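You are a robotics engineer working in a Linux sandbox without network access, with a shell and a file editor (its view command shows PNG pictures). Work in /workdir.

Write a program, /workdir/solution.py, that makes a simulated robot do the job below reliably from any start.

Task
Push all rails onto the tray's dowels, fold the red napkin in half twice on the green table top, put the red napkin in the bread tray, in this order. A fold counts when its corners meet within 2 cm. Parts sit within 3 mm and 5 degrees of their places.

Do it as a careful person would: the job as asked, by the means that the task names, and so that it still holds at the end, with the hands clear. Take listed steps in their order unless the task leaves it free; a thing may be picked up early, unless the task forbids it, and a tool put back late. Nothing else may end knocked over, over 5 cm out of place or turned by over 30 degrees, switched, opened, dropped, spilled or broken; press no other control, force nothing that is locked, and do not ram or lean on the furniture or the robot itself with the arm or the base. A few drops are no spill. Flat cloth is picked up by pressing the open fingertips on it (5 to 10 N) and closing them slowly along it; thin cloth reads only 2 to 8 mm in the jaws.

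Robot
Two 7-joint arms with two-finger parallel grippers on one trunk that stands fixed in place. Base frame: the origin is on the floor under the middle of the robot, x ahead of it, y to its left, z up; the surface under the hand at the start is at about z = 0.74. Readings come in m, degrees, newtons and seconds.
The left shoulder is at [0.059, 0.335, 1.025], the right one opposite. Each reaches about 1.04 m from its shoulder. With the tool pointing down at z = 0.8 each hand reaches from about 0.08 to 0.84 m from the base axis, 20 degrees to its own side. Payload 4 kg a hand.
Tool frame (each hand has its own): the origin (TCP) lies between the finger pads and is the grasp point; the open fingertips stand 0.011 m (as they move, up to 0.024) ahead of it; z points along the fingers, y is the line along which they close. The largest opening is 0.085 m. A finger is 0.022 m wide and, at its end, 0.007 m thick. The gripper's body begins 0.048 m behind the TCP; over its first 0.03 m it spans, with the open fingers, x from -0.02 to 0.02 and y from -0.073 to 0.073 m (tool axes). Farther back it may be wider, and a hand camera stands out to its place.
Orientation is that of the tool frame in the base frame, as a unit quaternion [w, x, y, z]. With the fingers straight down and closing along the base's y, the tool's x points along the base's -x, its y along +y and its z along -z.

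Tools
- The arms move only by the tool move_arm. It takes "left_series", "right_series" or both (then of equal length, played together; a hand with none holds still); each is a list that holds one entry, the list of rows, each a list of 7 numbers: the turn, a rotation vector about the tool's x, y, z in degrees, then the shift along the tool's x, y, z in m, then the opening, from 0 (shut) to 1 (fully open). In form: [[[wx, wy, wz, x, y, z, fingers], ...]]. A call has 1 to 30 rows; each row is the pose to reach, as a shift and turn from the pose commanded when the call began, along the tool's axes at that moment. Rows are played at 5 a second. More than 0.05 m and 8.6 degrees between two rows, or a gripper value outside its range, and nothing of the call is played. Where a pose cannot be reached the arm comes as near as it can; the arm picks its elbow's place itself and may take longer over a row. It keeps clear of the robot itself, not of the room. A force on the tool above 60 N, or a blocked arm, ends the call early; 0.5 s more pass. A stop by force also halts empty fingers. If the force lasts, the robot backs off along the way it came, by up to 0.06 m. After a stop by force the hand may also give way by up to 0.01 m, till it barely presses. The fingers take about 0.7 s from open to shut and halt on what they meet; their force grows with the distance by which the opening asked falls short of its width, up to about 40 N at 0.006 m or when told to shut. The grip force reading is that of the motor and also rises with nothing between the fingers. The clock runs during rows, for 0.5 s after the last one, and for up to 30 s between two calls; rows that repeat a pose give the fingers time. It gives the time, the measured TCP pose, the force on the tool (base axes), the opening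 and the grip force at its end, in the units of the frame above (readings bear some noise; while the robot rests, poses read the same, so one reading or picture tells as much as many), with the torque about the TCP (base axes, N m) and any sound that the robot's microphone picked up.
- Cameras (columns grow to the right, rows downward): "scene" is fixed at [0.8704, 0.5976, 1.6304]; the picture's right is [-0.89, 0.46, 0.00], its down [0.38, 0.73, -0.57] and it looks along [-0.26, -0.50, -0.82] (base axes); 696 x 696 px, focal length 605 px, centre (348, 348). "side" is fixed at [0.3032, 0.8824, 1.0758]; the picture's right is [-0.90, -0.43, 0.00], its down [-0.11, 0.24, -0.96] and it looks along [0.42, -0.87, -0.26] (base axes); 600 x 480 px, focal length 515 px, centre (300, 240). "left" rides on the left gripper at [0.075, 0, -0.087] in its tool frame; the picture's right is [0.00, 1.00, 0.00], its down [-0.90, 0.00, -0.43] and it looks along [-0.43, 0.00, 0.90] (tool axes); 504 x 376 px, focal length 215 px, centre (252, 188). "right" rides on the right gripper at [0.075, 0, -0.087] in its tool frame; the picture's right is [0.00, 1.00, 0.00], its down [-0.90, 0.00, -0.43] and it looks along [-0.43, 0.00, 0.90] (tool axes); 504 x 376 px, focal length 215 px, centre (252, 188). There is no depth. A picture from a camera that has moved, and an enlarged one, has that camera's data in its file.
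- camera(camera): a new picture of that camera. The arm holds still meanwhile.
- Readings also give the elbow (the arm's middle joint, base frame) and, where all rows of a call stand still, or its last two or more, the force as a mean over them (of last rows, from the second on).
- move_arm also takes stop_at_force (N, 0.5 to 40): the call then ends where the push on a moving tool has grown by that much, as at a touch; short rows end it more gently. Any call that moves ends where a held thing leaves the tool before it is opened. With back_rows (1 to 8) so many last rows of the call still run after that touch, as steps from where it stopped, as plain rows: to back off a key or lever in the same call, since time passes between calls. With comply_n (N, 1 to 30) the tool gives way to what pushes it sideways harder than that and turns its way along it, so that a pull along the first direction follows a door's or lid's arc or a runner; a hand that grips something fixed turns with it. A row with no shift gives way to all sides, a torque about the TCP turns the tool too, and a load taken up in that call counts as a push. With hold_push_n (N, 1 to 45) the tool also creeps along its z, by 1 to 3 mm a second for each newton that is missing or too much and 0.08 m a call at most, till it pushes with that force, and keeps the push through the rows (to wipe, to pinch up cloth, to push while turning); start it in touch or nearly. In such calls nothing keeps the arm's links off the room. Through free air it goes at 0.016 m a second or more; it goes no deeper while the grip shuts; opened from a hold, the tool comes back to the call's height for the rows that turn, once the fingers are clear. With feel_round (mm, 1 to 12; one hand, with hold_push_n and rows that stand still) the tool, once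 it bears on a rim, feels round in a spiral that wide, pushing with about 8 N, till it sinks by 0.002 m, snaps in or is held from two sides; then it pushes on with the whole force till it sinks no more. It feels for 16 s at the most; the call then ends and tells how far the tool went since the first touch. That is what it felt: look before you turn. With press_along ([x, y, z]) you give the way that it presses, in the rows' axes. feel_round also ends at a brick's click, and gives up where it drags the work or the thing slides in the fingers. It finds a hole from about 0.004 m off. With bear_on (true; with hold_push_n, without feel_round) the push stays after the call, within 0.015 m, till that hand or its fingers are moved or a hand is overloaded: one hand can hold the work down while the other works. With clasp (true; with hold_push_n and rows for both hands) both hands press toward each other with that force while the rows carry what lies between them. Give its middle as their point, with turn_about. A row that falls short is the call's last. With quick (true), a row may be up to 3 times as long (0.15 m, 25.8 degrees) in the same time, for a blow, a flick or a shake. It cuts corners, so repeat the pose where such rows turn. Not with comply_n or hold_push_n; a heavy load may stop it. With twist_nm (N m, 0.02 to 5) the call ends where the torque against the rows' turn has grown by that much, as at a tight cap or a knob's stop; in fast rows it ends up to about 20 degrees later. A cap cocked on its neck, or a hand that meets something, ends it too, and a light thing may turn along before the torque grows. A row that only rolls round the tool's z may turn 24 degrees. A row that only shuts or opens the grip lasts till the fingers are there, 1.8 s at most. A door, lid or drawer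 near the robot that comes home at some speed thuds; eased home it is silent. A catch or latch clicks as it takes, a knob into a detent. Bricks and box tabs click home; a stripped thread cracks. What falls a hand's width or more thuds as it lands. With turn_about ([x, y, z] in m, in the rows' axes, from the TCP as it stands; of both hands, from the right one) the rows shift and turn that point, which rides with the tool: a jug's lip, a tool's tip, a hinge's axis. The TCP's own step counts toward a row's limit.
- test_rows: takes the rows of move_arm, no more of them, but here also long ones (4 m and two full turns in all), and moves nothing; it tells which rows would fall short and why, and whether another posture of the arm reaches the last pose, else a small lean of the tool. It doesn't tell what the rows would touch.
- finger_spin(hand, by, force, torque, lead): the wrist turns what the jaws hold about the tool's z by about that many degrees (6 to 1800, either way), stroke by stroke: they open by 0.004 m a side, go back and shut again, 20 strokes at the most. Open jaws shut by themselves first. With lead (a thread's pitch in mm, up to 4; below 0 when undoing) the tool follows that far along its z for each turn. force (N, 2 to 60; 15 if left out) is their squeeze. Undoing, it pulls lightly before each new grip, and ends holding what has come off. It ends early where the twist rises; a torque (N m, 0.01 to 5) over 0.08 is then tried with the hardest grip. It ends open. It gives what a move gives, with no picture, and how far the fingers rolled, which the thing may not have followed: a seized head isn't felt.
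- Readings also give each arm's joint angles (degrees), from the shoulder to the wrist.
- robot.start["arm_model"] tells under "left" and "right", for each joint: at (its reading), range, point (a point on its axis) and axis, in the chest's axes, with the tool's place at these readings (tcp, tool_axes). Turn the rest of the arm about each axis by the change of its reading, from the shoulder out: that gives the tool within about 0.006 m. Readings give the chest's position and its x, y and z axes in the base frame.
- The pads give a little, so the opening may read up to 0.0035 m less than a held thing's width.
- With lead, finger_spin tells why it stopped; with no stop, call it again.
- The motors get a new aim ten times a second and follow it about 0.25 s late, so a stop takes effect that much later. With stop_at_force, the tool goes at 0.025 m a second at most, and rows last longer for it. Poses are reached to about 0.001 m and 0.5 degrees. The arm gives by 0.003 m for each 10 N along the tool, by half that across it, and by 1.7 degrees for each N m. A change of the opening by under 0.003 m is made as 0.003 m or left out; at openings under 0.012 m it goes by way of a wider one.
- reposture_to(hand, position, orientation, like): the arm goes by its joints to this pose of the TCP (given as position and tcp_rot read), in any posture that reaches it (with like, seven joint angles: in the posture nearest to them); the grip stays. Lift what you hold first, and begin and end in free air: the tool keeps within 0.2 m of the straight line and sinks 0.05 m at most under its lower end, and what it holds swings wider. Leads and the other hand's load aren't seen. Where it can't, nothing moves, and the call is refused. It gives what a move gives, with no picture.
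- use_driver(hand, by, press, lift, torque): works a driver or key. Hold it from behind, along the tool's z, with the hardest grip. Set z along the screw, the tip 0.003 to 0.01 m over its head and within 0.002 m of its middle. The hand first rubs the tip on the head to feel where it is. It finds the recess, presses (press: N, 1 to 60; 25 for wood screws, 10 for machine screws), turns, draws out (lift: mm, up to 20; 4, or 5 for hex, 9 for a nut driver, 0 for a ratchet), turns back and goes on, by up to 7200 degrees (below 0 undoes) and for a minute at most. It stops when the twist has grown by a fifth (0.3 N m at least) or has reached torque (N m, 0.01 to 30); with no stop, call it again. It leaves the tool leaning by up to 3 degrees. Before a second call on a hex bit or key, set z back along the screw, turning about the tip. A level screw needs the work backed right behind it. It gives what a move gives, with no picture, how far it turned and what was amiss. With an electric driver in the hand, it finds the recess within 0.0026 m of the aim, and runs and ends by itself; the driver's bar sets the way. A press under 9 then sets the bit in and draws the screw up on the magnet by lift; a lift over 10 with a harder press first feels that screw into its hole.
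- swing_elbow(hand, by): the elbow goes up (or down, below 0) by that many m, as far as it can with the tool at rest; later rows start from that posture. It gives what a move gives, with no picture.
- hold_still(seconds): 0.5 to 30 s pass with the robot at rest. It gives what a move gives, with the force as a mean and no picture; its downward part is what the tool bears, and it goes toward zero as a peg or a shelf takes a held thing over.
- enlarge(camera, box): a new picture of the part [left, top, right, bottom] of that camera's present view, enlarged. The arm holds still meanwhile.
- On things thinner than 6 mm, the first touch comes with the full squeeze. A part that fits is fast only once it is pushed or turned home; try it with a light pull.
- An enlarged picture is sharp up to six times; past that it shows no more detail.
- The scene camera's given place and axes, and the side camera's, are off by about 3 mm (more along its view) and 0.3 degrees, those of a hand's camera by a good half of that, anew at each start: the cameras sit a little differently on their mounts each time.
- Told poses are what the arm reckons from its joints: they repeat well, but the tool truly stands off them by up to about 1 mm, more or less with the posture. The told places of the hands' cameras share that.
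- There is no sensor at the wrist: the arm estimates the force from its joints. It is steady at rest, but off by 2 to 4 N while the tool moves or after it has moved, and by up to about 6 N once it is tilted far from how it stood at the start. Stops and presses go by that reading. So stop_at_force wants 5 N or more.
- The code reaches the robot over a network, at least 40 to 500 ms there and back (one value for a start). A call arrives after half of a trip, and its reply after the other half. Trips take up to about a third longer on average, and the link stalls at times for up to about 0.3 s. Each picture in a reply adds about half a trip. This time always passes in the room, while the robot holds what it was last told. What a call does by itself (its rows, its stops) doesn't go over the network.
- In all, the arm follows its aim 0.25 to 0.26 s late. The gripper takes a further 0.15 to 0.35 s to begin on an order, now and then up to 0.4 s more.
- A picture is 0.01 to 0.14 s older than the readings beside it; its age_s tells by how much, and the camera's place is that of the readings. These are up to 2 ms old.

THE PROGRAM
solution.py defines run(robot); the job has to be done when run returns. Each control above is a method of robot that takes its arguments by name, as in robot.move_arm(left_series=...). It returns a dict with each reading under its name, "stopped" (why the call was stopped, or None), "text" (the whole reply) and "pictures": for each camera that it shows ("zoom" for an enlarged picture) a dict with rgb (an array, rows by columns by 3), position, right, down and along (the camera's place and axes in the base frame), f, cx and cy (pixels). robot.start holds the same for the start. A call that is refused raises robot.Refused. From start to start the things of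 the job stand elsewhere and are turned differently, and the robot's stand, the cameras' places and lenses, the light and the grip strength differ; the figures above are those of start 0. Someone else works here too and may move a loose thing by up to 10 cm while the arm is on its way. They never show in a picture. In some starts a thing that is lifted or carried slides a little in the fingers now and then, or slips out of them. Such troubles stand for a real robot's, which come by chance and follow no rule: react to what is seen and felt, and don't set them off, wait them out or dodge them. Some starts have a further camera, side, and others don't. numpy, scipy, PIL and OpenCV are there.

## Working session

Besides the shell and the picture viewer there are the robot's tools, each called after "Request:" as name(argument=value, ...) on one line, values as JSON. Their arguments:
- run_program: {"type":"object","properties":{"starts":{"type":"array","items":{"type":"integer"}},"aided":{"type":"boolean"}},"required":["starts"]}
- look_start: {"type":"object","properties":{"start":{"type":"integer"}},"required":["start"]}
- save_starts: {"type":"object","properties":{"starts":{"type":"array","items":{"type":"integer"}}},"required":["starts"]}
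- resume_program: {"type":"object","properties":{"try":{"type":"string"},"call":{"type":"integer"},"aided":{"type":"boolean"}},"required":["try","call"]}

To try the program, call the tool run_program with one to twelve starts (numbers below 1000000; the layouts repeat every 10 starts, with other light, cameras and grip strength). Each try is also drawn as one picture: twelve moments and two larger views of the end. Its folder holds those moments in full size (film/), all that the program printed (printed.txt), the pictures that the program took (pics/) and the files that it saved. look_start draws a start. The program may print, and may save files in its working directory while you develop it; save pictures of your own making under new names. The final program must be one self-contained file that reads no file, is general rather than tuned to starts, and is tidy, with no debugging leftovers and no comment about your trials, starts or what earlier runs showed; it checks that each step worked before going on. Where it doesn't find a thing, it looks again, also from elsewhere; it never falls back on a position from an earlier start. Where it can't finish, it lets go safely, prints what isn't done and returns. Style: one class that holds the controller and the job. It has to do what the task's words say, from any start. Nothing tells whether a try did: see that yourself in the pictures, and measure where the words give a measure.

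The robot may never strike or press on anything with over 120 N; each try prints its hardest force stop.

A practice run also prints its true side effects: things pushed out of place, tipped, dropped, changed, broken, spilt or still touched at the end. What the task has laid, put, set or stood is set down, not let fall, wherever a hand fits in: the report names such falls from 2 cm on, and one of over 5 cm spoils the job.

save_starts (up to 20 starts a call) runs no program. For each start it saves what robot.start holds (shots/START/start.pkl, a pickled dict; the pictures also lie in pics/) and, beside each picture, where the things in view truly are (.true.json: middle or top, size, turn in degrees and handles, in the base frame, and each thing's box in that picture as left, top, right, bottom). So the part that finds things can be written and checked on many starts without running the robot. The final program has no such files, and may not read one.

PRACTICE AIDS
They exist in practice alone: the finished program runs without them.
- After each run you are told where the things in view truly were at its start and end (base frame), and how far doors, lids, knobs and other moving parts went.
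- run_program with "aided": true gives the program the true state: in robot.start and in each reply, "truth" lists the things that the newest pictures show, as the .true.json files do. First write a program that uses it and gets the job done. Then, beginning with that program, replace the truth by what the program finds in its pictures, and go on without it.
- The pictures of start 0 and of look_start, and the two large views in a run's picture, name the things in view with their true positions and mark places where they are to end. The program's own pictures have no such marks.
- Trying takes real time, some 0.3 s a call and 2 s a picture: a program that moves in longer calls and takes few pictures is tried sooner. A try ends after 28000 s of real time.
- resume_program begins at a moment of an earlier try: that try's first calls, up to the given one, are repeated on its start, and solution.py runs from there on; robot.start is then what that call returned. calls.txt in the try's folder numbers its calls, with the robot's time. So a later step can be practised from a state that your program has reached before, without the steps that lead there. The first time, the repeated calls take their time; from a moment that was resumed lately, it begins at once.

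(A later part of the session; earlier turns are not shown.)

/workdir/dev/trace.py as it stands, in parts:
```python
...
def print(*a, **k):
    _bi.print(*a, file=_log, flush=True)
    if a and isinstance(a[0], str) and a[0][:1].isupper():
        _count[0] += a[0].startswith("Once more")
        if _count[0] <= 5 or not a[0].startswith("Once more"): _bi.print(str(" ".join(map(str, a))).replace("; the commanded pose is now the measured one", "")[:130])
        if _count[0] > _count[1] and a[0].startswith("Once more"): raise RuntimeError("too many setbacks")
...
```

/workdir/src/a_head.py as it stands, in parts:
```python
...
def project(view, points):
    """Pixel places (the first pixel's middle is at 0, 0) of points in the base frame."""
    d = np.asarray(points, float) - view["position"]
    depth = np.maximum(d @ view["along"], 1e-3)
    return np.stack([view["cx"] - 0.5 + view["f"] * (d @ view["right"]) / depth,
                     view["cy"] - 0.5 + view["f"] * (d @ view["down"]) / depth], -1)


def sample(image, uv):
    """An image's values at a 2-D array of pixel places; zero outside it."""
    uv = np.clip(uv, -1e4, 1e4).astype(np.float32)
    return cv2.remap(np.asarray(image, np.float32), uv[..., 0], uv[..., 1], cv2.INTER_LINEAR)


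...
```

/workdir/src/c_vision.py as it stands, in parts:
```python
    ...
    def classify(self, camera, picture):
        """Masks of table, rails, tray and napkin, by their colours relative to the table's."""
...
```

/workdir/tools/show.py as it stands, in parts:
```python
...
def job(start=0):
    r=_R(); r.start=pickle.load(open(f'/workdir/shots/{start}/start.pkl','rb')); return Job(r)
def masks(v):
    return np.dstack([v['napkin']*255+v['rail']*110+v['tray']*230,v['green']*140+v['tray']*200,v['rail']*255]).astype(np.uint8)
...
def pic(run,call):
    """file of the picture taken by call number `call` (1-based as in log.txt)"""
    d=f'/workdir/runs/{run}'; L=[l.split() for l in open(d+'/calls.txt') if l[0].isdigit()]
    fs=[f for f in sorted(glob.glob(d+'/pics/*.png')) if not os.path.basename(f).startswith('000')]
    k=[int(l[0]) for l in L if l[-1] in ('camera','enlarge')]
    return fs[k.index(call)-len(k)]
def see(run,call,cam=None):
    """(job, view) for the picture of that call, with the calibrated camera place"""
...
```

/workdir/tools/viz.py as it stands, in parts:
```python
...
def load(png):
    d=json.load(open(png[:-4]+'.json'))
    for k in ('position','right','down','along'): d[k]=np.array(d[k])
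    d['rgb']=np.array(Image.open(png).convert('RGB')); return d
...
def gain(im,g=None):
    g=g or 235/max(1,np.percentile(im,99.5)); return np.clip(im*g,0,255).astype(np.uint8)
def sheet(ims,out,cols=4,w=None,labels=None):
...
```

```bash
cd /workdir && cat dev/trace.py dev/cloth.py tools/dev.sh tools/build.sh tools/show.py tools/naps.py tools/log.sh tools/last.py tools/viz.py; ls runs | tail -5; ls runs/038_start5 | head; ls runs/038_start5/pics | head -60
```

```text
# ======================= development tracing (not part of the final file)
import time as _time, functools as _ft, traceback as _tb
np.set_printoptions(precision=4, suppress=True, linewidth=220)
import sys as _sys, builtins as _bi
_log = open("log.txt", "w")
_count = [0, 14]
def print(*a, **k):
    _bi.print(*a, file=_log, flush=True)
    if a and isinstance(a[0], str) and a[0][:1].isupper():
        _count[0] += a[0].startswith("Once more")
        if _count[0] <= 5 or not a[0].startswith("Once more"): _bi.print(str(" ".join(map(str, a))).replace("; the commanded pose is now the measured one", "")[:130])
        if _count[0] > _count[1] and a[0].startswith("Once more"): raise RuntimeError("too many setbacks")
class _Spy:
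    def __init__(s, r):
        s.job = None; s._r = r; s.start = r.start; s.Refused = r.Refused; s.n = 0; s.t = r.start.get("time", 0); s.truth = r.start.get("truth"); s.last = r.start
    def __getattr__(s, name):
        f = getattr(s._r, name)
        def g(**k):
            if s.job is not None: _states[s.n] = _snap(s.job)
            s.n += 1
            out = f(**k)
            s.t = out.get("time", s.t)
            if out.get("truth") is not None: s.truth = out["truth"]
            if name == "move_arm":
                s.last = out
                extra = [l for l in out["text"].split("\n") if l and not l.startswith(("stop", "time", "left_", "right_", "chest", "left joints", "right joints"))]
                if out["stopped"] or extra: print("      [%d] %s %s" % (s.n, (out["stopped"] or "").split("; the commanded")[0].replace("stopped in ", "").replace("the force on the tool changed by as much as was asked", "touch")[:110], str(extra)[:260] if extra else ""))
            return out
        return g
def _fmt(x):
    if isinstance(x, Pose):
        e = Rotation.from_matrix(x.R).as_euler("ZYX", degrees=True)
        return "P(%s|%s)" % (np.round(x.p, 4), np.round(e, 1))
    if isinstance(x, dict): return "view" if "rgb" in x else "{%s}" % ", ".join("%s: %s" % (k, _fmt(v)) for k, v in x.items())
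    if isinstance(x, (list, tuple)): return "(" + ", ".join(_fmt(i) for i in x[:8]) + ")"
    if isinstance(x, np.ndarray): return str(np.round(x, 4)) if x.size < 13 else "arr%s" % (x.shape,)
    if isinstance(x, float): return "%.4f" % x
    return str(x)
_depth = [0]
def _wrap(name):
    f = getattr(Job, name)
    @_ft.wraps(f)
    def g(self, *a, **k):
        pad = "  " * _depth[0]
        if name in _ENTER: print("%s> %s %s  [call %d t=%.0f]" % (pad, name, _fmt(a)[:200], self.robot.n, self.robot.t))
        _depth[0] += 1; t0 = _time.process_time()
        try:
            r = f(self, *a, **k)
        except Setback as e:
            print("%s! %s: %s [call %d]" % (pad, name, e, self.robot.n)); raise
        finally:
            _depth[0] -= 1
        if r is not None or name not in _ENTER: print("%s< %s = %s [call %d cpu %.1f]" % (pad, name, _fmt(r)[:600], self.robot.n, _time.process_time() - t0))
        if name in _AFTER: _AFTER[name](self, pad, r, *a)
        return r
    setattr(Job, name, g)
def _true(self, name):
    return [t for t in (self.robot.truth or []) if name in t["name"] and "centre" in t]
def _tray(self, pad, r, *a):
    t = _true(self, "bread tray")
    if t and self.tray is not None: print(pad, "  tray", _fmt(self.tray), "err mm", np.round((self.tray.p - t[0]["centre"])[:2] * 1000, 1), "true yaw", t[0]["yaw"], "tilt", t[0]["tilt"], "table_z %.4f" % self.table_z)
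def _rails(self, pad, r, *a):
    print(pad, "  true:", [(t["name"][0], t["centre"], t["yaw"], t["tilt"]) for t in _true(self, "rail")])
def _push(self, pad, r, goal):
    print(pad, '  off goal mm', np.round((self.pose('right').p - goal.p) * 1000, 1), self.now['right_ft_force'])
_ENTER = set("measure_tray slide_tray draw_tray_near put_tray_back pick_rail lay_rail fetch_rail seat_rail rescue_rail hand_over push_rail draw_off_dowel".split())
_AFTER = dict(find_tray=_tray, track_tray=_tray, measure_tray=_tray, find_rails=_rails, check_slots=lambda self, pad, r, *a: (print(pad, '  seated', self.seated), _rails(self, pad, r)), push_rail=_push, rescue_rail=_rails)
def _napkin(self, pad, r=None, *a):
    if self.robot.truth is None: return
    t = [t for t in self.robot.truth if "own_corners" in t]
    if t:
        c = np.array(t[0]["own_corners"]); d = np.linalg.norm(c[:, None] - c, axis=-1) * 1000
        print(pad, "  napkin", str(np.round(c * 1000).astype(int).tolist()).replace(" ", ""), "open", t[0]["lies_open"], "pairs", np.sort(d[np.triu_indices(4, 1)]).astype(int))
def _viewed(self, pad, r, *a):
    print(pad, "  sides", self.extent(r[1])[1], "fill %.2f" % (r[1].sum() * CELL ** 2 / self.extent(r[1])[1].prod()), "folds", self.folds); _napkin(self, pad)
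def _gaps(self, pad, r, *a): print(pad, "  gaps", [self.gap(h) for h in HANDS], _fmt(self.hold))
_ENTER |= set("spread pinch lay_out drag scoop fold put_in_tray lay_packet".split())
_AFTER.update(view_napkin=_viewed, scoop=_gaps, pinch=_gaps, lay_out=lambda self, pad, r: None, measure_bench=lambda self, pad, r: print(pad, "  bench", _fmt(self.bench)),
              own_corners=lambda *a: None, next_hem=lambda *a: None, edge_end=lambda *a: None)
_fit = Job.fit_corner
def _fit_corner(self, view, point, inward, search):
    r = _fit(self, view, point, inward, search)
    if search > 0.02: print("      lower corner", _fmt(r)); _napkin(self, "    ")
    return r
Job.fit_corner = _fit_corner
for _n in sorted(_ENTER | set(_AFTER) | set("calibrate fit_body find_hole rail_in_hand free_place".split())):
    if hasattr(Job, _n): _wrap(_n)
import pickle as _pk, zlib as _zl, base64 as _b64
_states = {}
def _snap(job):
    return _zl.compress(_pk.dumps({k: _plain(v) for k, v in vars(job).items() if k not in ("robot", "now", "grid")}), 1)
def _plain(v):
    if isinstance(v, tuple): return ("#", type(v).__name__, [_plain(i) for i in v])
    if isinstance(v, list): return [_plain(i) for i in v]
    if isinstance(v, dict): return {k: _plain(i) for k, i in v.items()}
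    return v
def _rich(v):
    if isinstance(v, tuple): return tuple(map(_rich, v[2])) if v[1] == "tuple" else globals()[v[1]](*map(_rich, v[2]))
    if isinstance(v, list): return [_rich(i) for i in v]
    if isinstance(v, dict): return {k: _rich(i) for k, i in v.items()}
    return v
_RESUME = None
def _P(p, e): return Pose(np.array(p, float), Rotation.from_euler("ZYX", e, degrees=True).as_matrix())
def run(robot):
    job = Job(_Spy(robot)); job.robot.job = job
    if _RESUME:
        job.robot.n = _RESUME[0]
        vars(job).update(_rich(_pk.loads(_zl.decompress(_b64.b64decode(_RESUME[1])))))
    try:
        _main(job)
    except Exception:
        print("Crash", _tb.format_exc()[-140:]); _tb.print_exc(file=_log)
    _pk.dump(_states, open("state.pkl", "wb"))
    print("END call", job.robot.n, "t", job.robot.t)
def _main(job):
    job.run()
_AFTER["calibrate"] = lambda self, pad, r, hand: print(pad, "mount", hand, self.mount[hand].p * 1000, self.calibrated)
def _main(job):
    _count[1] = 4
    job.fold_and_place_napkin()
#!/bin/bash
# tools/dev.sh devfile [RUN CALL]: dev build, optionally with the Job's state at that call of that run
cd /workdir; cat dev/trace.py $1 > /tmp/d.py
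if [ -n "$2" ]; then python3 -c "
import pickle,base64
s=pickle.load(open('runs/$2/state.pkl','rb'))
print('_RESUME = (%d, %r)' % ($3, base64.b64encode(s[$3])))" >> /tmp/d.py; fi
tools/build.sh /tmp/d.py
#!/bin/bash
cd /workdir; cat src/[a-z]_*.py $1 > ${2:-solution.py}; python3 -m py_compile ${2:-solution.py}
import sys; sys.path[:0]=['/workdir/tools','/tmp']
import viz, pickle, numpy as np, glob, os
from sol import *
class _R: pass
def job(start=0):
    r=_R(); r.start=pickle.load(open(f'/workdir/shots/{start}/start.pkl','rb')); return Job(r)
def masks(v):
    return np.dstack([v['napkin']*255+v['rail']*110+v['tray']*230,v['green']*140+v['tray']*200,v['rail']*255]).astype(np.uint8)
def views(j,run,names):
    d=glob.glob(f'/workdir/runs/{run}*')[0]+'/pics/'
    out=[]
    for n in names:
        f=glob.glob(d+n+'*.png')[0]; cam=os.path.basename(f)[4:-4]
        out.append(j.classify('right' if cam=='zoom' else cam,viz.load(f)))
    return out
import sol, zlib, re
_src=open('/workdir/dev/trace.py').read(); exec(_src[_src.index('def _rich'):_src.index('_RESUME = None')], vars(sol))
def at(run,call):
    """Job with the state after `call` calls of a run (offline)."""
    j=job(0); vars(j).update(sol._rich(pickle.loads(zlib.decompress(pickle.load(open(f'/workdir/runs/{run}/state.pkl','rb'))[call])))); return j
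_M=np.array([[0,1,0],[-.9023,0,-.431],[-.431,0,.9023]]).T
def pic(run,call):
    """file of the picture taken by call number `call` (1-based as in log.txt)"""
    d=f'/workdir/runs/{run}'; L=[l.split() for l in open(d+'/calls.txt') if l[0].isdigit()]
    fs=[f for f in sorted(glob.glob(d+'/pics/*.png')) if not os.path.basename(f).startswith('000')]
    k=[int(l[0]) for l in L if l[-1] in ('camera','enlarge')]
    return fs[k.index(call)-len(k)]
def see(run,call,cam=None):
    """(job, view) for the picture of that call, with the calibrated camera place"""
    j=at(run,call-1); f=pic(run,call); c=viz.load(f); cam=cam or os.path.basename(f)[4:-4].replace('zoom','right')
    class R:
        def camera(s,camera): return {"pictures":{camera:c}}
    j.robot=R()
    if cam in HANDS:
        Rt=np.stack([c['right'],c['down'],c['along']],1)@_M.T; q=Rotation.from_matrix(Rt).as_quat()
        j.now=dict(j.now); j.now.update({cam+'_position':c['position']-Rt@[.075,0,-.087],cam+'_tcp_rot':[q[3],*q[:3]],cam+'_finger_gap':j.opening[cam]*JAW})
    return j,j.look(cam)
def draw(j,v,pose,boxes,z=2):
    im=cv2.resize(viz.gain(v['rgb']),None,fx=z,fy=z); P=lambda u: tuple(np.round(u*z+(z-1)/2).astype(int).tolist())
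    for b in boxes:
        pts,nrm,off,_=j.edge_offsets(v,pose,b,0.003)
        for u in project(v,pose.p+j.outline(v,pose,b)[0]@pose.R.T): cv2.circle(im,P(u),1,(255,255,0),-1)
        for u in project(v,pose.p+pts@pose.R.T)+nrm*off[:,None]: cv2.circle(im,P(u),1,(255,0,255),-1)
    return im
"""tools/naps.py RUN [first] [count]: top views at each view_napkin, with the true corners"""
import sys,re,ast; sys.path.insert(0,'/workdir/tools')
from show import *
run=os.path.basename(glob.glob(f'/workdir/runs/{sys.argv[1]}*')[0]); a=int(sys.argv[2]) if len(sys.argv)>2 else 0; n=int(sys.argv[3]) if len(sys.argv)>3 else 12
L=open(f'/workdir/runs/{run}/log.txt').read().split('\n'); ims=[];lab=[]
for i,l in enumerate(L):
    m=re.match(r'< view_napkin.*call (\d+)',l)
    if m: 
        t=re.search(r'napkin (\[\[.*\]\])',L[i+2]); ims.append((int(m[1]),np.array(ast.literal_eval(t[1]))/1000 if t else []))
out=[]
for call,t in ims[a:a+n]:
    v=viz.load(pic(run,call)); x0,y0=0.46,v['position'][1]-0.22
    im=np.ascontiguousarray(viz.gain(viz.top(v,0.742,x0,x0+0.46,y0,y0+0.44,0.00125)))
    for p in t: cv2.circle(im,(int((p[1]-y0)*800),int((p[0]-x0)*800)),4,(255,255,0),1)
    out.append(im[::-1,::-1]); lab.append(call)
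viz.sheet(out,'/tmp/m.png',min(len(out),5),None,lab)
#!/bin/bash
# tools/log.sh RUN [N]: the cloth part of a log
grep -v "fit_body\|find_hole\|track_tray\|  tray P\|touch $" /workdir/runs/$1*/log.txt | tail -${2:-70} | cut -c1-${3:-210}
import sys,re; sys.path.insert(0,'/workdir/tools')
from viz import *
d=glob.glob(f'/workdir/runs/{sys.argv[1]}*')[0]; pat=sys.argv[2]; n=int(sys.argv[3]); cols=int(sys.argv[4]); w=int(sys.argv[5])
fs=[f for f in sorted(glob.glob(d+'/pics/*.png')) if re.search(pat,f.split('/')[-1])][-n:]
def fit(im):
    h=int(im.shape[1]*0.75); a=max(0,(im.shape[0]-h)//2+(40 if im.shape[0]==im.shape[1] else 0)); return im[a:a+h]
sheet([gain(fit(load(f)['rgb'])) for f in fs],'/tmp/m.png',cols,w,[f.split('/')[-1][:-4] for f in fs])
import numpy as np, json, cv2, glob, pickle
from PIL import Image
def load(png):
    d=json.load(open(png[:-4]+'.json'))
    for k in ('position','right','down','along'): d[k]=np.array(d[k])
    d['rgb']=np.array(Image.open(png).convert('RGB')); return d
def proj(c,P):
    P=np.asarray(P,float)-c['position']; z=P@c['along']
    return np.stack([c['cx']+c['f']*(P@c['right'])/z,c['cy']+c['f']*(P@c['down'])/z],-1)
def back(c,uv,z):
    uv=np.asarray(uv,float); d=c['along']+((uv[...,0:1]-c['cx'])*c['right']+(uv[...,1:2]-c['cy'])*c['down'])/c['f']
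    return c['position']+d*((z-c['position'][2])/d[...,2:3])
def top(c,z,x0,x1,y0,y1,res):
    X,Y=np.meshgrid(np.arange(x0,x1,res),np.arange(y0,y1,res),indexing='ij')
    uv=proj(c,np.stack([X,Y,np.full_like(X,z)],-1)).astype(np.float32)-0.5
    return cv2.remap(c['rgb'],uv[...,0],uv[...,1],cv2.INTER_CUBIC)
def gain(im,g=None):
    g=g or 235/max(1,np.percentile(im,99.5)); return np.clip(im*g,0,255).astype(np.uint8)
def sheet(ims,out,cols=4,w=None,labels=None):
    ims=[np.array(Image.open(i).convert('RGB')) if isinstance(i,str) else i for i in ims]
    ims=[np.dstack([i]*3) if i.ndim==2 else i for i in ims]
    if w: ims=[cv2.resize(i,(w,int(i.shape[0]*w/i.shape[1])),interpolation=cv2.INTER_AREA) for i in ims]
    H=max(i.shape[0] for i in ims); W=max(i.shape[1] for i in ims); rows=-(-len(ims)//cols)
    S=np.zeros((H*rows,W*min(cols,len(ims)),3),np.uint8)
    for j,i in enumerate(ims):
        i=np.ascontiguousarray(i).copy()
        if labels: cv2.putText(i,str(labels[j]),(3,14),0,0.45,(255,255,0),1)
        S[j//cols*H:j//cols*H+i.shape[0],j%cols*W:j%cols*W+i.shape[1]]=i
    Image.fromarray(S).save(out)
034_start5
035_start3
036_start3
037_start3
038_start5
calls.txt
film
film.png
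log.txt
pics
printed.txt
solution.py
state.pkl
229_right.json
229_right.png
232_right.json
232_right.png
234_right.json
234_right.png
236_left.json
236_left.png
237_right.json
237_right.png
238_scene.json
238_scene.png
240_right.json
240_right.png
243_right.json
243_right.png
249_left.json
249_left.png
262_right.json
262_right.png
264_right.json
264_right.png
272_right.json
272_right.png
275_right.json
275_right.png
281_left.json
281_left.png
285_right.json
285_right.png
289_left.json
289_left.png
300_right.json
300_right.png
302_right.json
302_right.png
305_left.json
305_left.png
317_right.json
317_right.png
320_right.json
320_right.png
323_left.json
323_left.png
335_right.json
335_right.png
337_left.json
337_left.png
340_left.json
340_left.png
351_right.json
351_right.png
353_left.json
353_left.png
356_left.json
356_left.png
367_right.json
367_right.png
369_left.json
369_left.png
```

```bash
cd /workdir && tools/build.sh "" /tmp/sol.py && head -60 runs/038_start5/log.txt | cut -c1-220; ls runs/038_start5/pics | grep png | head -20; sed -n 190,240p runs/038_start5/calls.txt
```

```text
  < fit_body = (P([ 0.7066 -0.4178  0.747 ]|[ 0.1  0.  -0. ]), [1.3049 1.622  2.3731 1.9701]) [call 197 cpu 0.0]
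< track_tray = True [call 197 cpu 0.0]
   tray P([ 0.7066 -0.4178  0.747 ]|[ 0.1  0.  -0. ]) err mm [-1.4 -0.8] true yaw -90.0 tilt 0 table_z 0.7400
< measure_bench = None [call 199 cpu 0.0]
   bench P([0.499 0.    0.74 ]|[-0.2  0.   0. ])
< view_napkin = (view, arr(440, 1000)) [call 205 cpu 0.4]
   sides [0.1968 0.2227] fill 0.74 folds 0
   napkin [[727,-55,741],[767,-117,759],[688,-214,741],[616,12,741]] open 0.32 pairs [ 75 126 129 163 199 237]
< next_hem = None [call 205 cpu 0.0]
> spread (view, arr(440, 1000), 0)  [call 205 t=299]
  < own_corners = (([0.615 0.01  0.742], -67.6142, 0.9179, 0.68676805), ([ 0.687 -0.211  0.742], 104.9268, 0.9060, 0.65911293)) [call 205 cpu 0.2]
  < edge_end = ([ 0.686 -0.208  0.74 ], 101.92677, 0.0000, 0.0000) [call 205 cpu 0.0]
  < edge_end = ([0.616 0.008 0.74 ], -69.1142, 0.0000, 0.0000) [call 205 cpu 0.0]
  > pinch (right, ([ 0.687 -0.211  0.742], 104.9268, 0.9060, 0.65911293))  [call 206 t=301]
      [210] row 6 (right hand): touch 
     gaps [0.0852, 0.002] {}
  > pinch (left, ([0.615 0.01  0.742], -67.6142, 0.9179, 0.68676805))  [call 211 t=324]
      [215] row 6 (left hand): touch 
     gaps [0.0015, 0.002] {}
      [220] row 10 (right hand): touch 
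  > lay_out ()  [call 220 t=342]
< view_napkin = (view, arr(440, 1000)) [call 227 cpu 0.1]
   sides [0.2696 0.3144] fill 0.96 folds 0
   napkin [[605,152,741],[623,-167,741],[814,-156,751],[819,153,742]] open 0.78 pairs [191 214 309 319 372 375]
  < own_corners = (([0.869 0.158 0.742], -128.8847, 0.9108, 0.7468581), ([ 0.623 -0.166  0.742], 50.3851, 0.9117, 0.66864556), ([0.604 0.151 0.742], -46.7453, 0.8661, 0.47733974)) [call 227 cpu 0.1]
< next_hem = ([0.604 0.151 0.742], [ 0.623 -0.166  0.742]) [call 227 cpu 0.1]
> drag (P([ 0.6135 -0.0075  0.74  ]|[3.4 0.  0. ]), P([0.471  0.0001 0.74  ]|[-0.2  0.   0. ]))  [call 227 t=359]
      [230] row 5 (left hand): touch 
< view_napkin = (view, arr(440, 1000)) [call 234 cpu 0.1]
   sides [0.2604 0.3173] fill 0.95 folds 0
   napkin [[484,157,721],[489,-158,716],[668,-160,753],[689,151,742]] open 0.75 pairs [182 206 311 315 367 368]
  < own_corners = (([0.741 0.155 0.742], -130.8108, 0.8835, 0.73179686)) [call 234 cpu 0.1]
< next_hem = None [call 234 cpu 0.1]
> spread (view, arr(440, 1000), 1)  [call 234 t=372]
  < own_corners = (([0.741 0.155 0.742], -130.8108, 0.8835, 0.73179686)) [call 234 cpu 0.1]
  < edge_end = ([0.482 0.142 0.74 ], -22.998709, 0.0000, 0.0000) [call 234 cpu 0.0]
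  > pinch (right, ([0.482 0.142 0.74 ], -22.998709, 0.0000, 0.0000))  [call 235 t=374]
      [239] row 6 (right hand): touch 
     gaps [0.0848, 0.002] {}
  > pinch (left, ([0.741 0.155 0.742], -130.8108, 0.8835, 0.73179686))  [call 240 t=386]
  ! pinch: the napkin is no longer where it was seen [call 242]
! spread: the napkin is no longer where it was seen [call 242]
Once more: the napkin is no longer where it was seen
< view_napkin = (view, arr(440, 1000)) [call 246 cpu 0.1]
   sides [0.262 0.316] fill 0.92 folds 0
   napkin [[485,161,723],[486,-145,710],[660,-154,754],[683,154,742]] open 0.73 pairs [179 199 306 309 359 361]
  < own_corners = (([0.735 0.158 0.742], -131.1203, 0.9202, 0.73592603)) [call 246 cpu 0.1]
< next_hem = None [call 246 cpu 0.1]
> spread (view, arr(440, 1000), 2)  [call 246 t=400]
  < own_corners = (([0.735 0.158 0.742], -131.1203, 0.9202, 0.73592603)) [call 246 cpu 0.1]
  < edge_end = ([0.476 0.142 0.74 ], -30.314798, 0.0000, 0.0000) [call 246 cpu 0.0]
  > pinch (left, ([0.735 0.158 0.742], -131.1203, 0.9202, 0.73592603))  [call 247 t=403]
      [251] row 6 (left hand): touch 
     gaps [0.002, 0.0831] {}
  > lay_out ()  [call 253 t=416]
< view_napkin = (view, arr(440, 1000)) [call 261 cpu 0.1]
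   sides [0.1391 0.3087] fill 0.72 folds 0
   napkin [[661,142,756],[608,92,741],[694,72,741],[867,69,764]] open 0.29 pairs [ 74  78  88 174 218 261]
< next_hem = None [call 261 cpu 0.0]
> spread (view, arr(440, 1000), 3)  [call 261 t=435]
229_right.png
232_right.png
234_right.png
236_left.png
237_right.png
238_scene.png
240_right.png
243_right.png
249_left.png
262_right.png
264_right.png
272_right.png
275_right.png
281_left.png
285_right.png
289_left.png
300_right.png
302_right.png
305_left.png
317_right.png
190 275.9 s move_arm
191 285.1 s move_arm
192 286.3 s move_arm
193 287.7 s move_arm
194 289.9 s move_arm
195 290.0 s camera
196 291.2 s move_arm
197 291.4 s camera
198 294.6 s move_arm
199 294.7 s camera
200 296.6 s move_arm
201 296.7 s camera
202 296.8 s camera
203 297.0 s camera
204 298.7 s move_arm
205 298.8 s camera
206 301.4 s move_arm
207 304.9 s move_arm
208 305.0 s camera
209 306.3 s move_arm
210 308.3 s move_arm
211 323.7 s move_arm
212 328.6 s move_arm
213 328.7 s camera
214 329.8 s move_arm
215 331.8 s move_arm
216 335.0 s move_arm
217 336.3 s move_arm
218 338.8 s move_arm
219 339.8 s move_arm
220 342.4 s move_arm
221 347.2 s move_arm
222 349.3 s move_arm
223 352.7 s move_arm
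224 357.1 s move_arm
225 357.2 s camera
226 358.7 s move_arm
227 358.8 s camera
228 361.5 s move_arm
229 362.5 s move_arm
230 364.0 s move_arm
231 367.2 s move_arm
232 368.9 s move_arm
233 371.5 s move_arm
234 371.6 s camera
235 374.5 s move_arm
236 379.9 s move_arm
237 380.0 s camera
238 381.1 s move_arm
239 383.0 s move_arm
240 386.4 s move_arm
```

```bash
cd /workdir && cat > /tmp/b.py <<'E'
import sys; sys.path.insert(0,'/workdir/tools')
from show import *
j,view=see('038_start5',199)
print(view['position'], view['along'])
x, y = np.meshgrid(np.arange(0.4, 0.65, 0.0005), np.arange(-0.1, 0.35, 0.005))
P=project(view, np.stack([x, y, np.full_like(x, j.table_z)], -1))
green = sample(view["green"], P)
rgb=np.dstack([sample(view['rgb'][...,i],P) for i in range(3)]).astype(np.uint8)
step = np.diff(cv2.blur(cv2.blur(green, (21, 1)), (21, 1)), axis=1)
print(x[0,np.argmax(step,1)].round(3)); print(step.max(1).round(2))
viz.sheet([viz.gain(view['rgb']),masks(view),cv2.resize(viz.gain(rgb),(500,376)),cv2.resize((green*255).astype(np.uint8),(500,376))],'/tmp/m.png',2)
E
python3 /tmp/b.py
```

```text
[5.18522841e-01 1.91735239e-04 1.10542727e+00] [-0.00988498  0.00218883 -0.99997467]
[0.498 0.498 0.498 0.498 0.498 0.498 0.498 0.498 0.498 0.498 0.498 0.498
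 0.498 0.498 0.498 0.498 0.498 0.498 0.498 0.498 0.498 0.498 0.498 0.498
 0.498 0.498 0.498 0.498 0.498 0.498 0.498 0.498 0.498 0.498 0.498 0.498
 0.498 0.498 0.498 0.498 0.498 0.498 0.498 0.498 0.498 0.498 0.498 0.497
 0.497 0.497 0.497 0.497 0.497 0.497 0.497 0.497 0.499 0.497 0.497 0.497
 0.497 0.497 0.499 0.499 0.499 0.499 0.499 0.499 0.499 0.499 0.499 0.499
 0.499 0.499 0.499 0.499 0.499 0.499 0.499 0.499 0.499 0.499 0.499 0.499
 0.499 0.499 0.499 0.499 0.499 0.499]
[0.05 0.05 0.05 0.05 0.05 0.05 0.05 0.05 0.05 0.05 0.05 0.05 0.05 0.05
 0.05 0.05 0.05 0.05 0.05 0.05 0.05 0.05 0.05 0.05 0.05 0.05 0.05 0.05
 0.05 0.05 0.05 0.05 0.05 0.05 0.05 0.05 0.05 0.05 0.05 0.05 0.05 0.05
 0.05 0.05 0.05 0.05 0.05 0.05 0.05 0.05 0.05 0.05 0.05 0.05 0.05 0.05
 0.05 0.05 0.05 0.05 0.05 0.05 0.05 0.05 0.05 0.05 0.05 0.05 0.05 0.05
 0.05 0.05 0.05 0.05 0.05 0.05 0.05 0.05 0.05 0.05 0.05 0.05 0.05 0.05
 0.05 0.05 0.05 0.05 0.05 0.05]
```

View /tmp/m.png

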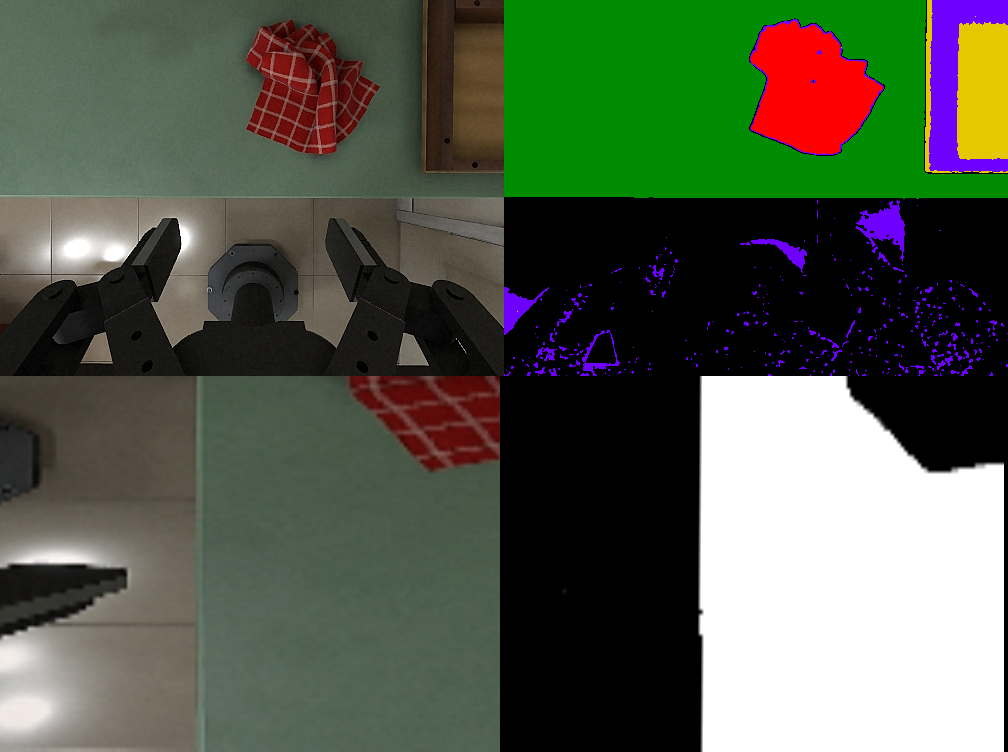

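```bash
cd /workdir && python3 - <<'E'
import json,glob
for s in range(10):
    for f in sorted(glob.glob(f'shots/{s}/**/*scene*.true.json',recursive=True))[:1]:
        d=json.load(open(f))
        th=d if isinstance(d,list) else d.get('things',d)
        print(s,[(t['name'],{k:v for k,v in t.items() if k not in('name','box')}) for t in th if 'table' in t['name'] or 'top' in t['name']])
E
cat dev/c5.py | head -80
```

```text
0 [('green table top', {'top': [0.77, -0.08, 0.74], 'size': [1.28, 0.52], 'yaw': -90.0})]
1 [('green table top', {'top': [0.77, -0.08, 0.74], 'size': [1.28, 0.52], 'yaw': -90.0})]
2 [('green table top', {'top': [0.77, -0.08, 0.74], 'size': [1.28, 0.52], 'yaw': -90.0})]
3 [('green table top', {'top': [0.77, -0.13, 0.74], 'size': [1.28, 0.52], 'yaw': -90.0})]
4 [('green table top', {'top': [0.77, -0.18, 0.74], 'size': [1.28, 0.52], 'yaw': -90.0})]
5 [('green table top', {'top': [0.77, -0.08, 0.74], 'size': [1.28, 0.52], 'yaw': -90.0})]
6 [('green table top', {'top': [0.77, -0.03, 0.74], 'size': [1.28, 0.52], 'yaw': -90.0})]
7 [('green table top', {'top': [0.77, -0.08, 0.74], 'size': [1.28, 0.52], 'yaw': -90.0})]
8 [('green table top', {'top': [0.77, -0.13, 0.74], 'size': [1.28, 0.52], 'yaw': -90.0})]
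9 [('green table top', {'top': [0.77, -0.08, 0.74], 'size': [1.28, 0.52], 'yaw': -90.0})]

def _R(h, lean, splay, heading=0.0): return turn(UP, heading) @ turn([0, -1, 0], lean) @ tool(90 * SIDE[h], -splay)
def _w(h, e, lean, splay, heading=0.0, op=None):
    R = _R(h, lean, splay, heading); return Way(np.asarray(e, float) - TIP * R[:, 2], R, op)
def _pic(job): job.robot.enlarge(camera="side", box=[230, 170, 490, 365])
EX = 0.51
def _drag(job, moves, opening):
    z = job.table_z
    job.travel({h: [job.rise(h, 0.1), Way(np.r_[a[:2], z + 0.07], tool(ha), opening), Way(np.r_[a[:2], z + 0.028])] for h, (a, ha, b, hb) in moves.items()})
    job.play({h: [Way()] for h in moves}, rows=6, hold_push_n=4)
    job.play({h: [Way(np.r_[b[:2], job.aim[h].p[2]], tool(hb))] for h, (a, ha, b, hb) in moves.items()}, step=0.015, hold_push_n=4, settle=1)
    print("Slid", [round(job.pose(h).p[2] - z, 4) for h in moves], [job.now[h + "_ft_force"] for h in moves])
    job.play({h: [Way(job.aim[h].p + 0.07 * UP)] for h in moves})
def _scoop(job, ys, splay, lean=45, op=0.9):
    z = job.table_z; n = np.array([np.cos(np.radians(lean)), 0, np.sin(np.radians(lean))]); d = np.array([n[2], 0, -n[0]])
    def low(h, x, dz, o):
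        ext = TIP - 0.013 * o ** 2
        return _w(h, np.array([EX + x, ys[h], z + dz]) + n * o * JAW / 2 + (TIP - ext) * d, lean, splay, 0.0, o)
    job.travel({h: [job.rise(h, 0.11), low(h, -0.04, 0.06, op), low(h, -0.035, -0.034, op)] for h in ys}, settle=1)
    for h in ys: job.look(h)
    job.play({h: [low(h, -0.005, -0.034, op), low(h, -0.005, 0.001, op)] for h in ys}, step=0.012, settle=1); _pic(job)
    job.play({h: [low(h, -0.005, 0.001, o) for o in np.linspace(op, 0, 7)[1:]] for h in ys}, settle=1)
    _grips(job, "scooped"); _nap(job, say="scooped"); _pic(job)
    print("Joints", [np.round(job.now[h + "_joint angles"]).astype(int).tolist() for h in ys])
    return {h: np.array([EX - 0.005, ys[h], z]) for h in ys}
def _fold(job, held, low, splay, insets):
    z = job.table_z
    T = _scoop(job, {"left": held[0][1] - insets[0], "right": held[1][1] + insets[1]}, splay)
    flap = {h: T[h][0] - held[i][0] for i, h in enumerate(HANDS)}; fl = np.mean(list(flap.values()))
    W = T["left"][1] - T["right"][1]; yc = 0.0
    def go(*pts, **k): job.play({h: [_w(h, [x, yc + SIDE[h] * W / 2, z + dz], lean, splay) for x, dz, lean in pts] for h in HANDS}, **k)
    job.play({h: [Way(job.aim[h].p + [0.0, 0, 0.04])] for h in HANDS}, step=0.02)
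    go((0.55, 0.2, 25), (0.5, 0.32, 10), (0.46, 0.32, 10), step=0.04); _grips(job, "hung"); _nap(job, say="hung")
    go((0.47, 0.25, 10), (0.58, 0.24, 15), (0.68, 0.2, 20), (0.8, 0.11, 30), step=0.035); c = _nap(job, say="laid")
    x = low(c)[0][0] + fl
    go((x + 0.125, 0.15, 35), (x + 0.05, 0.078, 45), step=0.025, settle=1); c = _nap(job, say="near"); _pic(job); job.look("left"); job.look("right")
    ends = low(c)
    along = unit((ends[0] - ends[1]) * [1, 1, 0]); out = np.cross(along, UP); heading = heading_of(out)
    mid = (ends[0] - insets[0] * along + ends[1] + insets[1] * along) / 2
    job.play({h: [_w(h, np.r_[(mid + SIDE[h] * W / 2 * along + (flap[h] + a) * out)[:2], z + dz], 45, splay, heading) for a, dz in ((0.016, 0.042), (0.004, 0.016 + splay * 0.0002))] for h in HANDS}, step=0.015, settle=1); _nap(job, say="over"); _pic(job)
    print("At", [np.round(job.pose(h).p + TIP * job.pose(h).R[:, 2], 3) for h in HANDS], np.round(list(flap.values()), 3))
    job.play({h: [Way(opening=0.17)] for h in HANDS}, settle=1)
    job.play({h: [Way(job.aim[h].p - 0.04 * out + [0, 0, 0.012]), Way(job.aim[h].p - 0.045 * out + [0, 0, 0.08])] for h in HANDS}, step=0.015)
    _lookout(job, yc); c = _nap(job, say="fold"); _pic(job); job.look("left")
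    return c
def _carry(job, y, mid):
    z = job.table_z; h = "right"
    E = _scoop(job, {h: y}, 0)[h]
    t = job.tray.p + [-0.035, y - mid, 0]; f = z + TRAY_TOP
    def go(*pts, **k): job.play({h: [_w(h, p, lean, 0) for p, lean in pts]}, **k)
    go((E + [0.0, 0, 0.04], 45), (E + [0.08, 0, 0.21], 15), step=0.035); _nap(job, say="up")
    go(([t[0] + 0.085, t[1], f + 0.2], 15), ([t[0] + 0.085, t[1], f + 0.15], 15), step=0.04, settle=1)
    go(([t[0] + 0.04, t[1], f + 0.11], 20), ([t[0] - 0.05, t[1], f + 0.018], 32), step=0.02, settle=1); _nap(job, say="down"); job.look(h)
    job.move(h, opening=0.25, settle=1)
    job.shift(h, -0.07 * job.aim[h].R[:, 2], step=0.015)
    job.travel({h: [Way(np.r_[t[:2] + [-0.1, 0], z + 0.2], tool(0, 25), 1.0)]}); job.look(h); _nap(job, say="end")
def _main(job):
    c = _nap(job, say="start")
    along = unit((c[0] - c[1]) * [1, 1, 0]); out = np.cross(along, UP); hd = heading_of(out)
    _drag(job, {h: (c[i] + 0.055 * out - SIDE[h] * 0.04 * along, hd, np.array([EX - 0.028 + 0.055, SIDE[h] * (np.linalg.norm(c[0] - c[1]) / 2 - 0.04)]), 0) for i, h in enumerate(HANDS)}, 0.5)
    c = _nap(job, say="slid"); _pic(job)
    c = _fold(job, [c[0], c[1]], lambda c: [c[3], c[2]], 0, (0.022, 0.022))
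    if max(np.linalg.norm(c[0] - c[3]), np.linalg.norm(c[1] - c[2])) > 0.022: return
    along = unit((c[3] - c[2]) * [1, 1, 0]); out = np.cross(along, UP)
    job.travel({"left": job.lookout("left")})
    _drag(job, {"right": (c.mean(0) + 0.08 * out, heading_of(out), np.array([EX - 0.028 + 0.1625, 0]), -90)}, 1.0)
    c = _nap(job, say="turned")
    a = (c[1] + c[2]) / 2
    def low(c): return [(c[0] + c[3]) / 2, (c[0] + c[3]) / 2 - [0, 0.16, 0]]
    c = _fold(job, [a, a - [0, 0.16, 0]], low, 13, (0.02, 0.03))
    if np.ptp(c, axis=0).max() > 0.03: return
    m = c.mean(0); job.travel({"left": job.lookout("left")})
    _drag(job, {"right": (m + [0.075, -0.08, 0], -90, np.array([EX - 0.028 + 0.075, -0.08]), -90)}, 1.0)
    m = _nap(job, say="slid").mean(0)
    _carry(job, m[1] - 0.05, m[1] - 0.08)
```

```bash
cd /workdir && cat > /tmp/b.py <<'E'
import sys; sys.path.insert(0,'/workdir/tools')
from show import *
x, y = np.meshgrid(np.arange(0.4, 0.65, 0.0005), np.arange(-0.1, 0.35, 0.005))
def edge(j,view):
    P=project(view, np.stack([x, y, np.full_like(x, j.table_z)], -1))
    green = sample(view["green"], P)
    step = np.diff(cv2.blur(cv2.blur(green, (21, 1)), (21, 1)), axis=1)
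    ok=step.max(1)>0.04
    return np.round(np.median(x[0,np.argmax(step,1)][ok]),4) if ok.any() else None
for s in range(12):
    j=job(s); st=j.now
    print(s,{c:(edge(j,j.classify(c,p)),np.round(p['position'],2).tolist()) for c,p in st['pictures'].items()})
for c in (199,205,227,234):
    j,v=see('038_start5',c); print(c,edge(j,v),v['position'],v['along'])
    v=j.classify('right',viz.load(pic('038_start5',c))); print('  told',edge(j,v),v['position'],v['along'])
E
python3 /tmp/b.py
```

```text
0 {'scene': (np.float64(0.5015), [0.87, 0.6, 1.63]), 'right': (np.float64(0.4965), [0.42, -0.23, 1.13]), 'left': (np.float64(0.495), [0.42, 0.23, 1.11]), 'side': (np.float64(0.487), [0.3, 0.88, 1.08])}
1 {'scene': (np.float64(0.5015), [0.81, 0.67, 1.61]), 'right': (np.float64(0.5), [0.45, -0.16, 1.11]), 'left': (np.float64(0.494), [0.43, 0.19, 1.09]), 'side': (np.float64(0.5043), [0.74, 0.97, 1.07])}
2 {'scene': (np.float64(0.497), [0.35, 0.75, 1.71]), 'right': (np.float64(0.4955), [0.44, -0.18, 1.13]), 'left': (np.float64(0.486), [0.23, 0.58, 1.17]), 'side': (np.float64(0.4765), [0.09, 0.96, 1.19])}
3 {'scene': (np.float64(0.5015), [0.86, 1.03, 1.64]), 'right': (np.float64(0.4955), [0.44, -0.19, 1.08]), 'left': (np.float64(0.496), [0.42, 0.23, 1.15]), 'side': (np.float64(0.5), [0.52, 0.9, 1.1])}
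4 {'scene': (np.float64(0.4995), [0.84, 0.6, 1.62]), 'right': (np.float64(0.495), [0.4, -0.27, 1.15]), 'left': (np.float64(0.4925), [0.37, 0.12, 1.17]), 'side': (np.float64(0.4945), [0.43, 0.86, 1.08])}
5 {'scene': (np.float64(0.5045), [0.62, 0.81, 1.42]), 'right': (np.float64(0.4935), [0.41, -0.25, 1.15]), 'left': (np.float64(0.4945), [0.43, 0.2, 1.14]), 'side': (np.float64(0.479), [0.13, 1.18, 1.19])}
6 {'scene': (np.float64(0.498), [0.55, 0.74, 1.8]), 'right': (np.float64(0.493), [0.37, -0.1, 1.15]), 'left': (np.float64(0.4835), [0.29, 0.69, 1.12]), 'side': (np.float64(0.45), [-0.14, 0.88, 1.09])}
7 {'scene': (np.float64(0.494), [0.49, 0.84, 1.41]), 'right': (np.float64(0.494), [0.36, -0.14, 1.14]), 'left': (np.float64(0.4945), [0.4, 0.26, 1.16]), 'side': (np.float64(0.473), [-0.02, 1.56, 1.26])}
8 {'scene': (np.float64(0.5015), [0.51, 0.86, 1.58]), 'right': (np.float64(0.492), [0.41, -0.23, 1.12]), 'left': (np.float64(0.4855), [0.25, 0.55, 1.16]), 'side': (np.float64(0.4983), [0.58, 1.69, 1.64])}
9 {'scene': (np.float64(0.4965), [0.64, 0.8, 1.47]), 'right': (np.float64(0.4975), [0.44, -0.18, 1.11]), 'left': (np.float64(0.4985), [0.43, 0.2, 1.1]), 'side': (np.float64(0.474), [0.17, 0.86, 1.06])}
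10 {'scene': (np.float64(0.497), [0.75, 0.76, 2.0]), 'right': (np.float64(0.489), [0.34, -0.19, 1.16]), 'left': (np.float64(0.494), [0.42, 0.23, 1.09]), 'side': (np.float64(0.5065), [0.92, 0.9, 1.06])}
11 {'scene': (np.float64(0.5015), [0.54, 0.55, 1.75]), 'right': (np.float64(0.495), [0.41, -0.24, 1.13]), 'left': (np.float64(0.491), [0.4, 0.26, 1.16]), 'side': (np.float64(0.498), [0.73, 1.6, 1.61])}
199 0.4975 [5.18522841e-01 1.91735239e-04 1.10542727e+00] [-0.00988498  0.00218883 -0.99997467]
  told 0.4985 [ 5.1960e-01 -6.0000e-04  1.1022e+00] [-0.0108  0.0023 -0.9999]
205 0.4995 [ 0.56972353 -0.08861395  1.10531779] [-0.0092339   0.00224032 -0.99998078]
  told 0.5008 [ 0.5708 -0.0894  1.1021] [-0.0101  0.0023 -1.    ]
227 0.5005 [0.6070089  0.00140966 1.10371361] [-0.00363213 -0.00124919 -1.00001855]
  told 0.502 [6.0810e-01 6.0000e-04 1.1005e+00] [-0.0045 -0.0011 -1.    ]
234 0.497 [4.75330943e-01 1.97912928e-04 1.10432764e+00] [-1.01323717e-02  6.00476942e-04 -9.99974412e-01]
  told 0.4975 [ 4.7640e-01 -6.0000e-04  1.1011e+00] [-1.100e-02  7.000e-04 -9.999e-01]
```

```bash
cd /workdir && cat runs/037_start3/log.txt | cut -c1-230 | head -50; ls runs/037_start3/pics | grep png; sed -n 220,252p runs/037_start3/calls.txt | tr '\n' ';'
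```

```text
Nap start [220] open 0.87 top 0.768 [[588,185,744],[569,-136,741],[836,-144,764],[855,163,761]]
Slid [np.float64(0.0233), np.float64(0.0234)] [[0.6, 0.4, 3.1], [-0.5, 0.6, 2.1]]
Nap slid [225] open 0.87 top 0.767 [[483,161,738],[485,-160,732],[751,-154,764],[752,154,760]]
Grips scooped [(0.0017, 30.8), (0.0017, 30.5)] [[-3.9, 0.2, 3.8], [-3.0, 0.2, 7.2]]
Nap scooped [233] open 0.86 top 0.767 [[488,159,758],[488,-157,758],[749,-155,764],[748,154,759]]
Joints [[46, 51, 5, 138, -35, -49, -102], [76, 61, 46, 138, 3, -38, -152]]
Grips hung [(0.0017, 30.5), (0.0017, 31.5)] [[-0.2, -0.8, 0.0], [0.0, 0.7, 0.1]]
Nap hung [237] open 0.10 top 1.081 [[457,159,1080],[456,-159,1079],[474,-159,756],[477,158,765]]
Nap laid [239] open 0.77 top 0.867 [[788,160,866],[788,-160,866],[551,-162,744],[555,163,741]]
Nap near [241] open 0.50 top 0.832 [[610,159,831],[610,-158,831],[550,-162,744],[556,163,741]]
Nap over [246] open 0.50 top 0.771 [[565,159,770],[558,-158,769],[550,-162,744],[555,163,741]]
At [array([0.58 , 0.139, 0.754]), array([ 0.573, -0.139,  0.754])] [0.022 0.02 ]
Nap fold [251] open 0.51 top 0.748 [[556,163,742],[550,-160,743],[549,-161,742],[555,163,741]]
Slid [np.float64(0.0121)] [[-1.1, -1.0, 4.8]]
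Nap turned [259] open 0.51 top 0.747 [[752,150,742],[469,4,726],[468,4,724],[751,150,741]]
Grips scooped [(0.002, 31.3), (0.0007, 30.0)] [[-6.7, 2.3, 8.9], [-9.3, -2.6, 4.5]]
Nap scooped [266] open 0.50 top 0.774 [[748,149,742],[475,1,774],[476,4,772],[748,149,741]]
Joints [[23, 61, -40, 125, -46, -67, -69], [34, 54, 4, 144, -8, -63, -110]]
      [268] row 2 (right hand): the held thing left the tool 
Crash etback(stopped)
<run_path>.Setback: stopped in row 2 (right hand): the held thing left the tool; the commanded pose is now the measured one

Traceback (most recent call last):
  File "solution.py", line 1156, in run
    _main(job)
    ~~~~~^^^^^
  File "solution.py", line 1331, in _main
    c = _fold(job, [a, a - [0, 0.16, 0]], low, 13, (0.02, 0.03))
  File "solution.py", line 1293, in _fold
    job.play({h: [Way(job.aim[h].p + [0.0, 0, 0.04])] for h in HANDS}, step=0.02)
    ~~~~~~~~^^^^^^^^^^^^^^^^^^^^^^^^^^^^^^^^^^^^^^^^^^^^^^^^^^^^^^^^^^^^^^^^^^^^^
  File "solution.py", line 239, in play
    raise Setback(stopped)
<run_path>.Setback: stopped in row 2 (right hand): the held thing left the tool; the commanded pose is now the measured one
END call 268 t 462.9
261_scene.png
262_scene.png
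267_scene.png
268_zoom.png
270_left.png
271_right.png
273_zoom.png
275_scene.png
276_zoom.png
279_scene.png
281_scene.png
283_scene.png
284_zoom.png
285_left.png
286_right.png
288_scene.png
289_zoom.png
293_scene.png
294_zoom.png
295_left.png
301_scene.png
303_left.png
304_right.png
306_zoom.png
308_scene.png
309_zoom.png
220 386.7 s camera;221 389.3 s move_arm;222 391.3 s move_arm;223 393.9 s move_arm;224 395.1 s move_arm;225 395.4 s camera;226 395.9 s enlarge;227 401.9 s move_arm;228 402.2 s camera;229 402.7 s camera;230 405.1 s move_arm;231 405.4 s enlarge;232 407.8 s move_arm;233 408.1 s camera;234 408.6 s enlarge;235 409.9 s move_arm;236 414.2 s move_arm;237 414.5 s camera;238 419.5 s move_arm;239 419.8 s camera;240 423.0 s move_arm;241 423.3 s camera;242 423.8 s enlarge;243 424.2 s camera;244 424.7 s camera;245 427.1 s move_arm;246 427.4 s camera;247 427.9 s enlarge;248 429.7 s move_arm;249 432.2 s move_arm;250 436.3 s move_arm;251 436.6 s camera;252 437.1 s enlarge;
```

```bash
cd /workdir && python3 - <<'E'
import sys; sys.path.insert(0,'tools')
from viz import *
d='runs/037_start3/pics/'
fs=['268_zoom','273_zoom','276_zoom','284_zoom','289_zoom','294_zoom']
sheet([gain(load(d+f+'.png')['rgb']) for f in fs],'/tmp/m.png',3,520,fs)
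E
```

```text
(no output)
```

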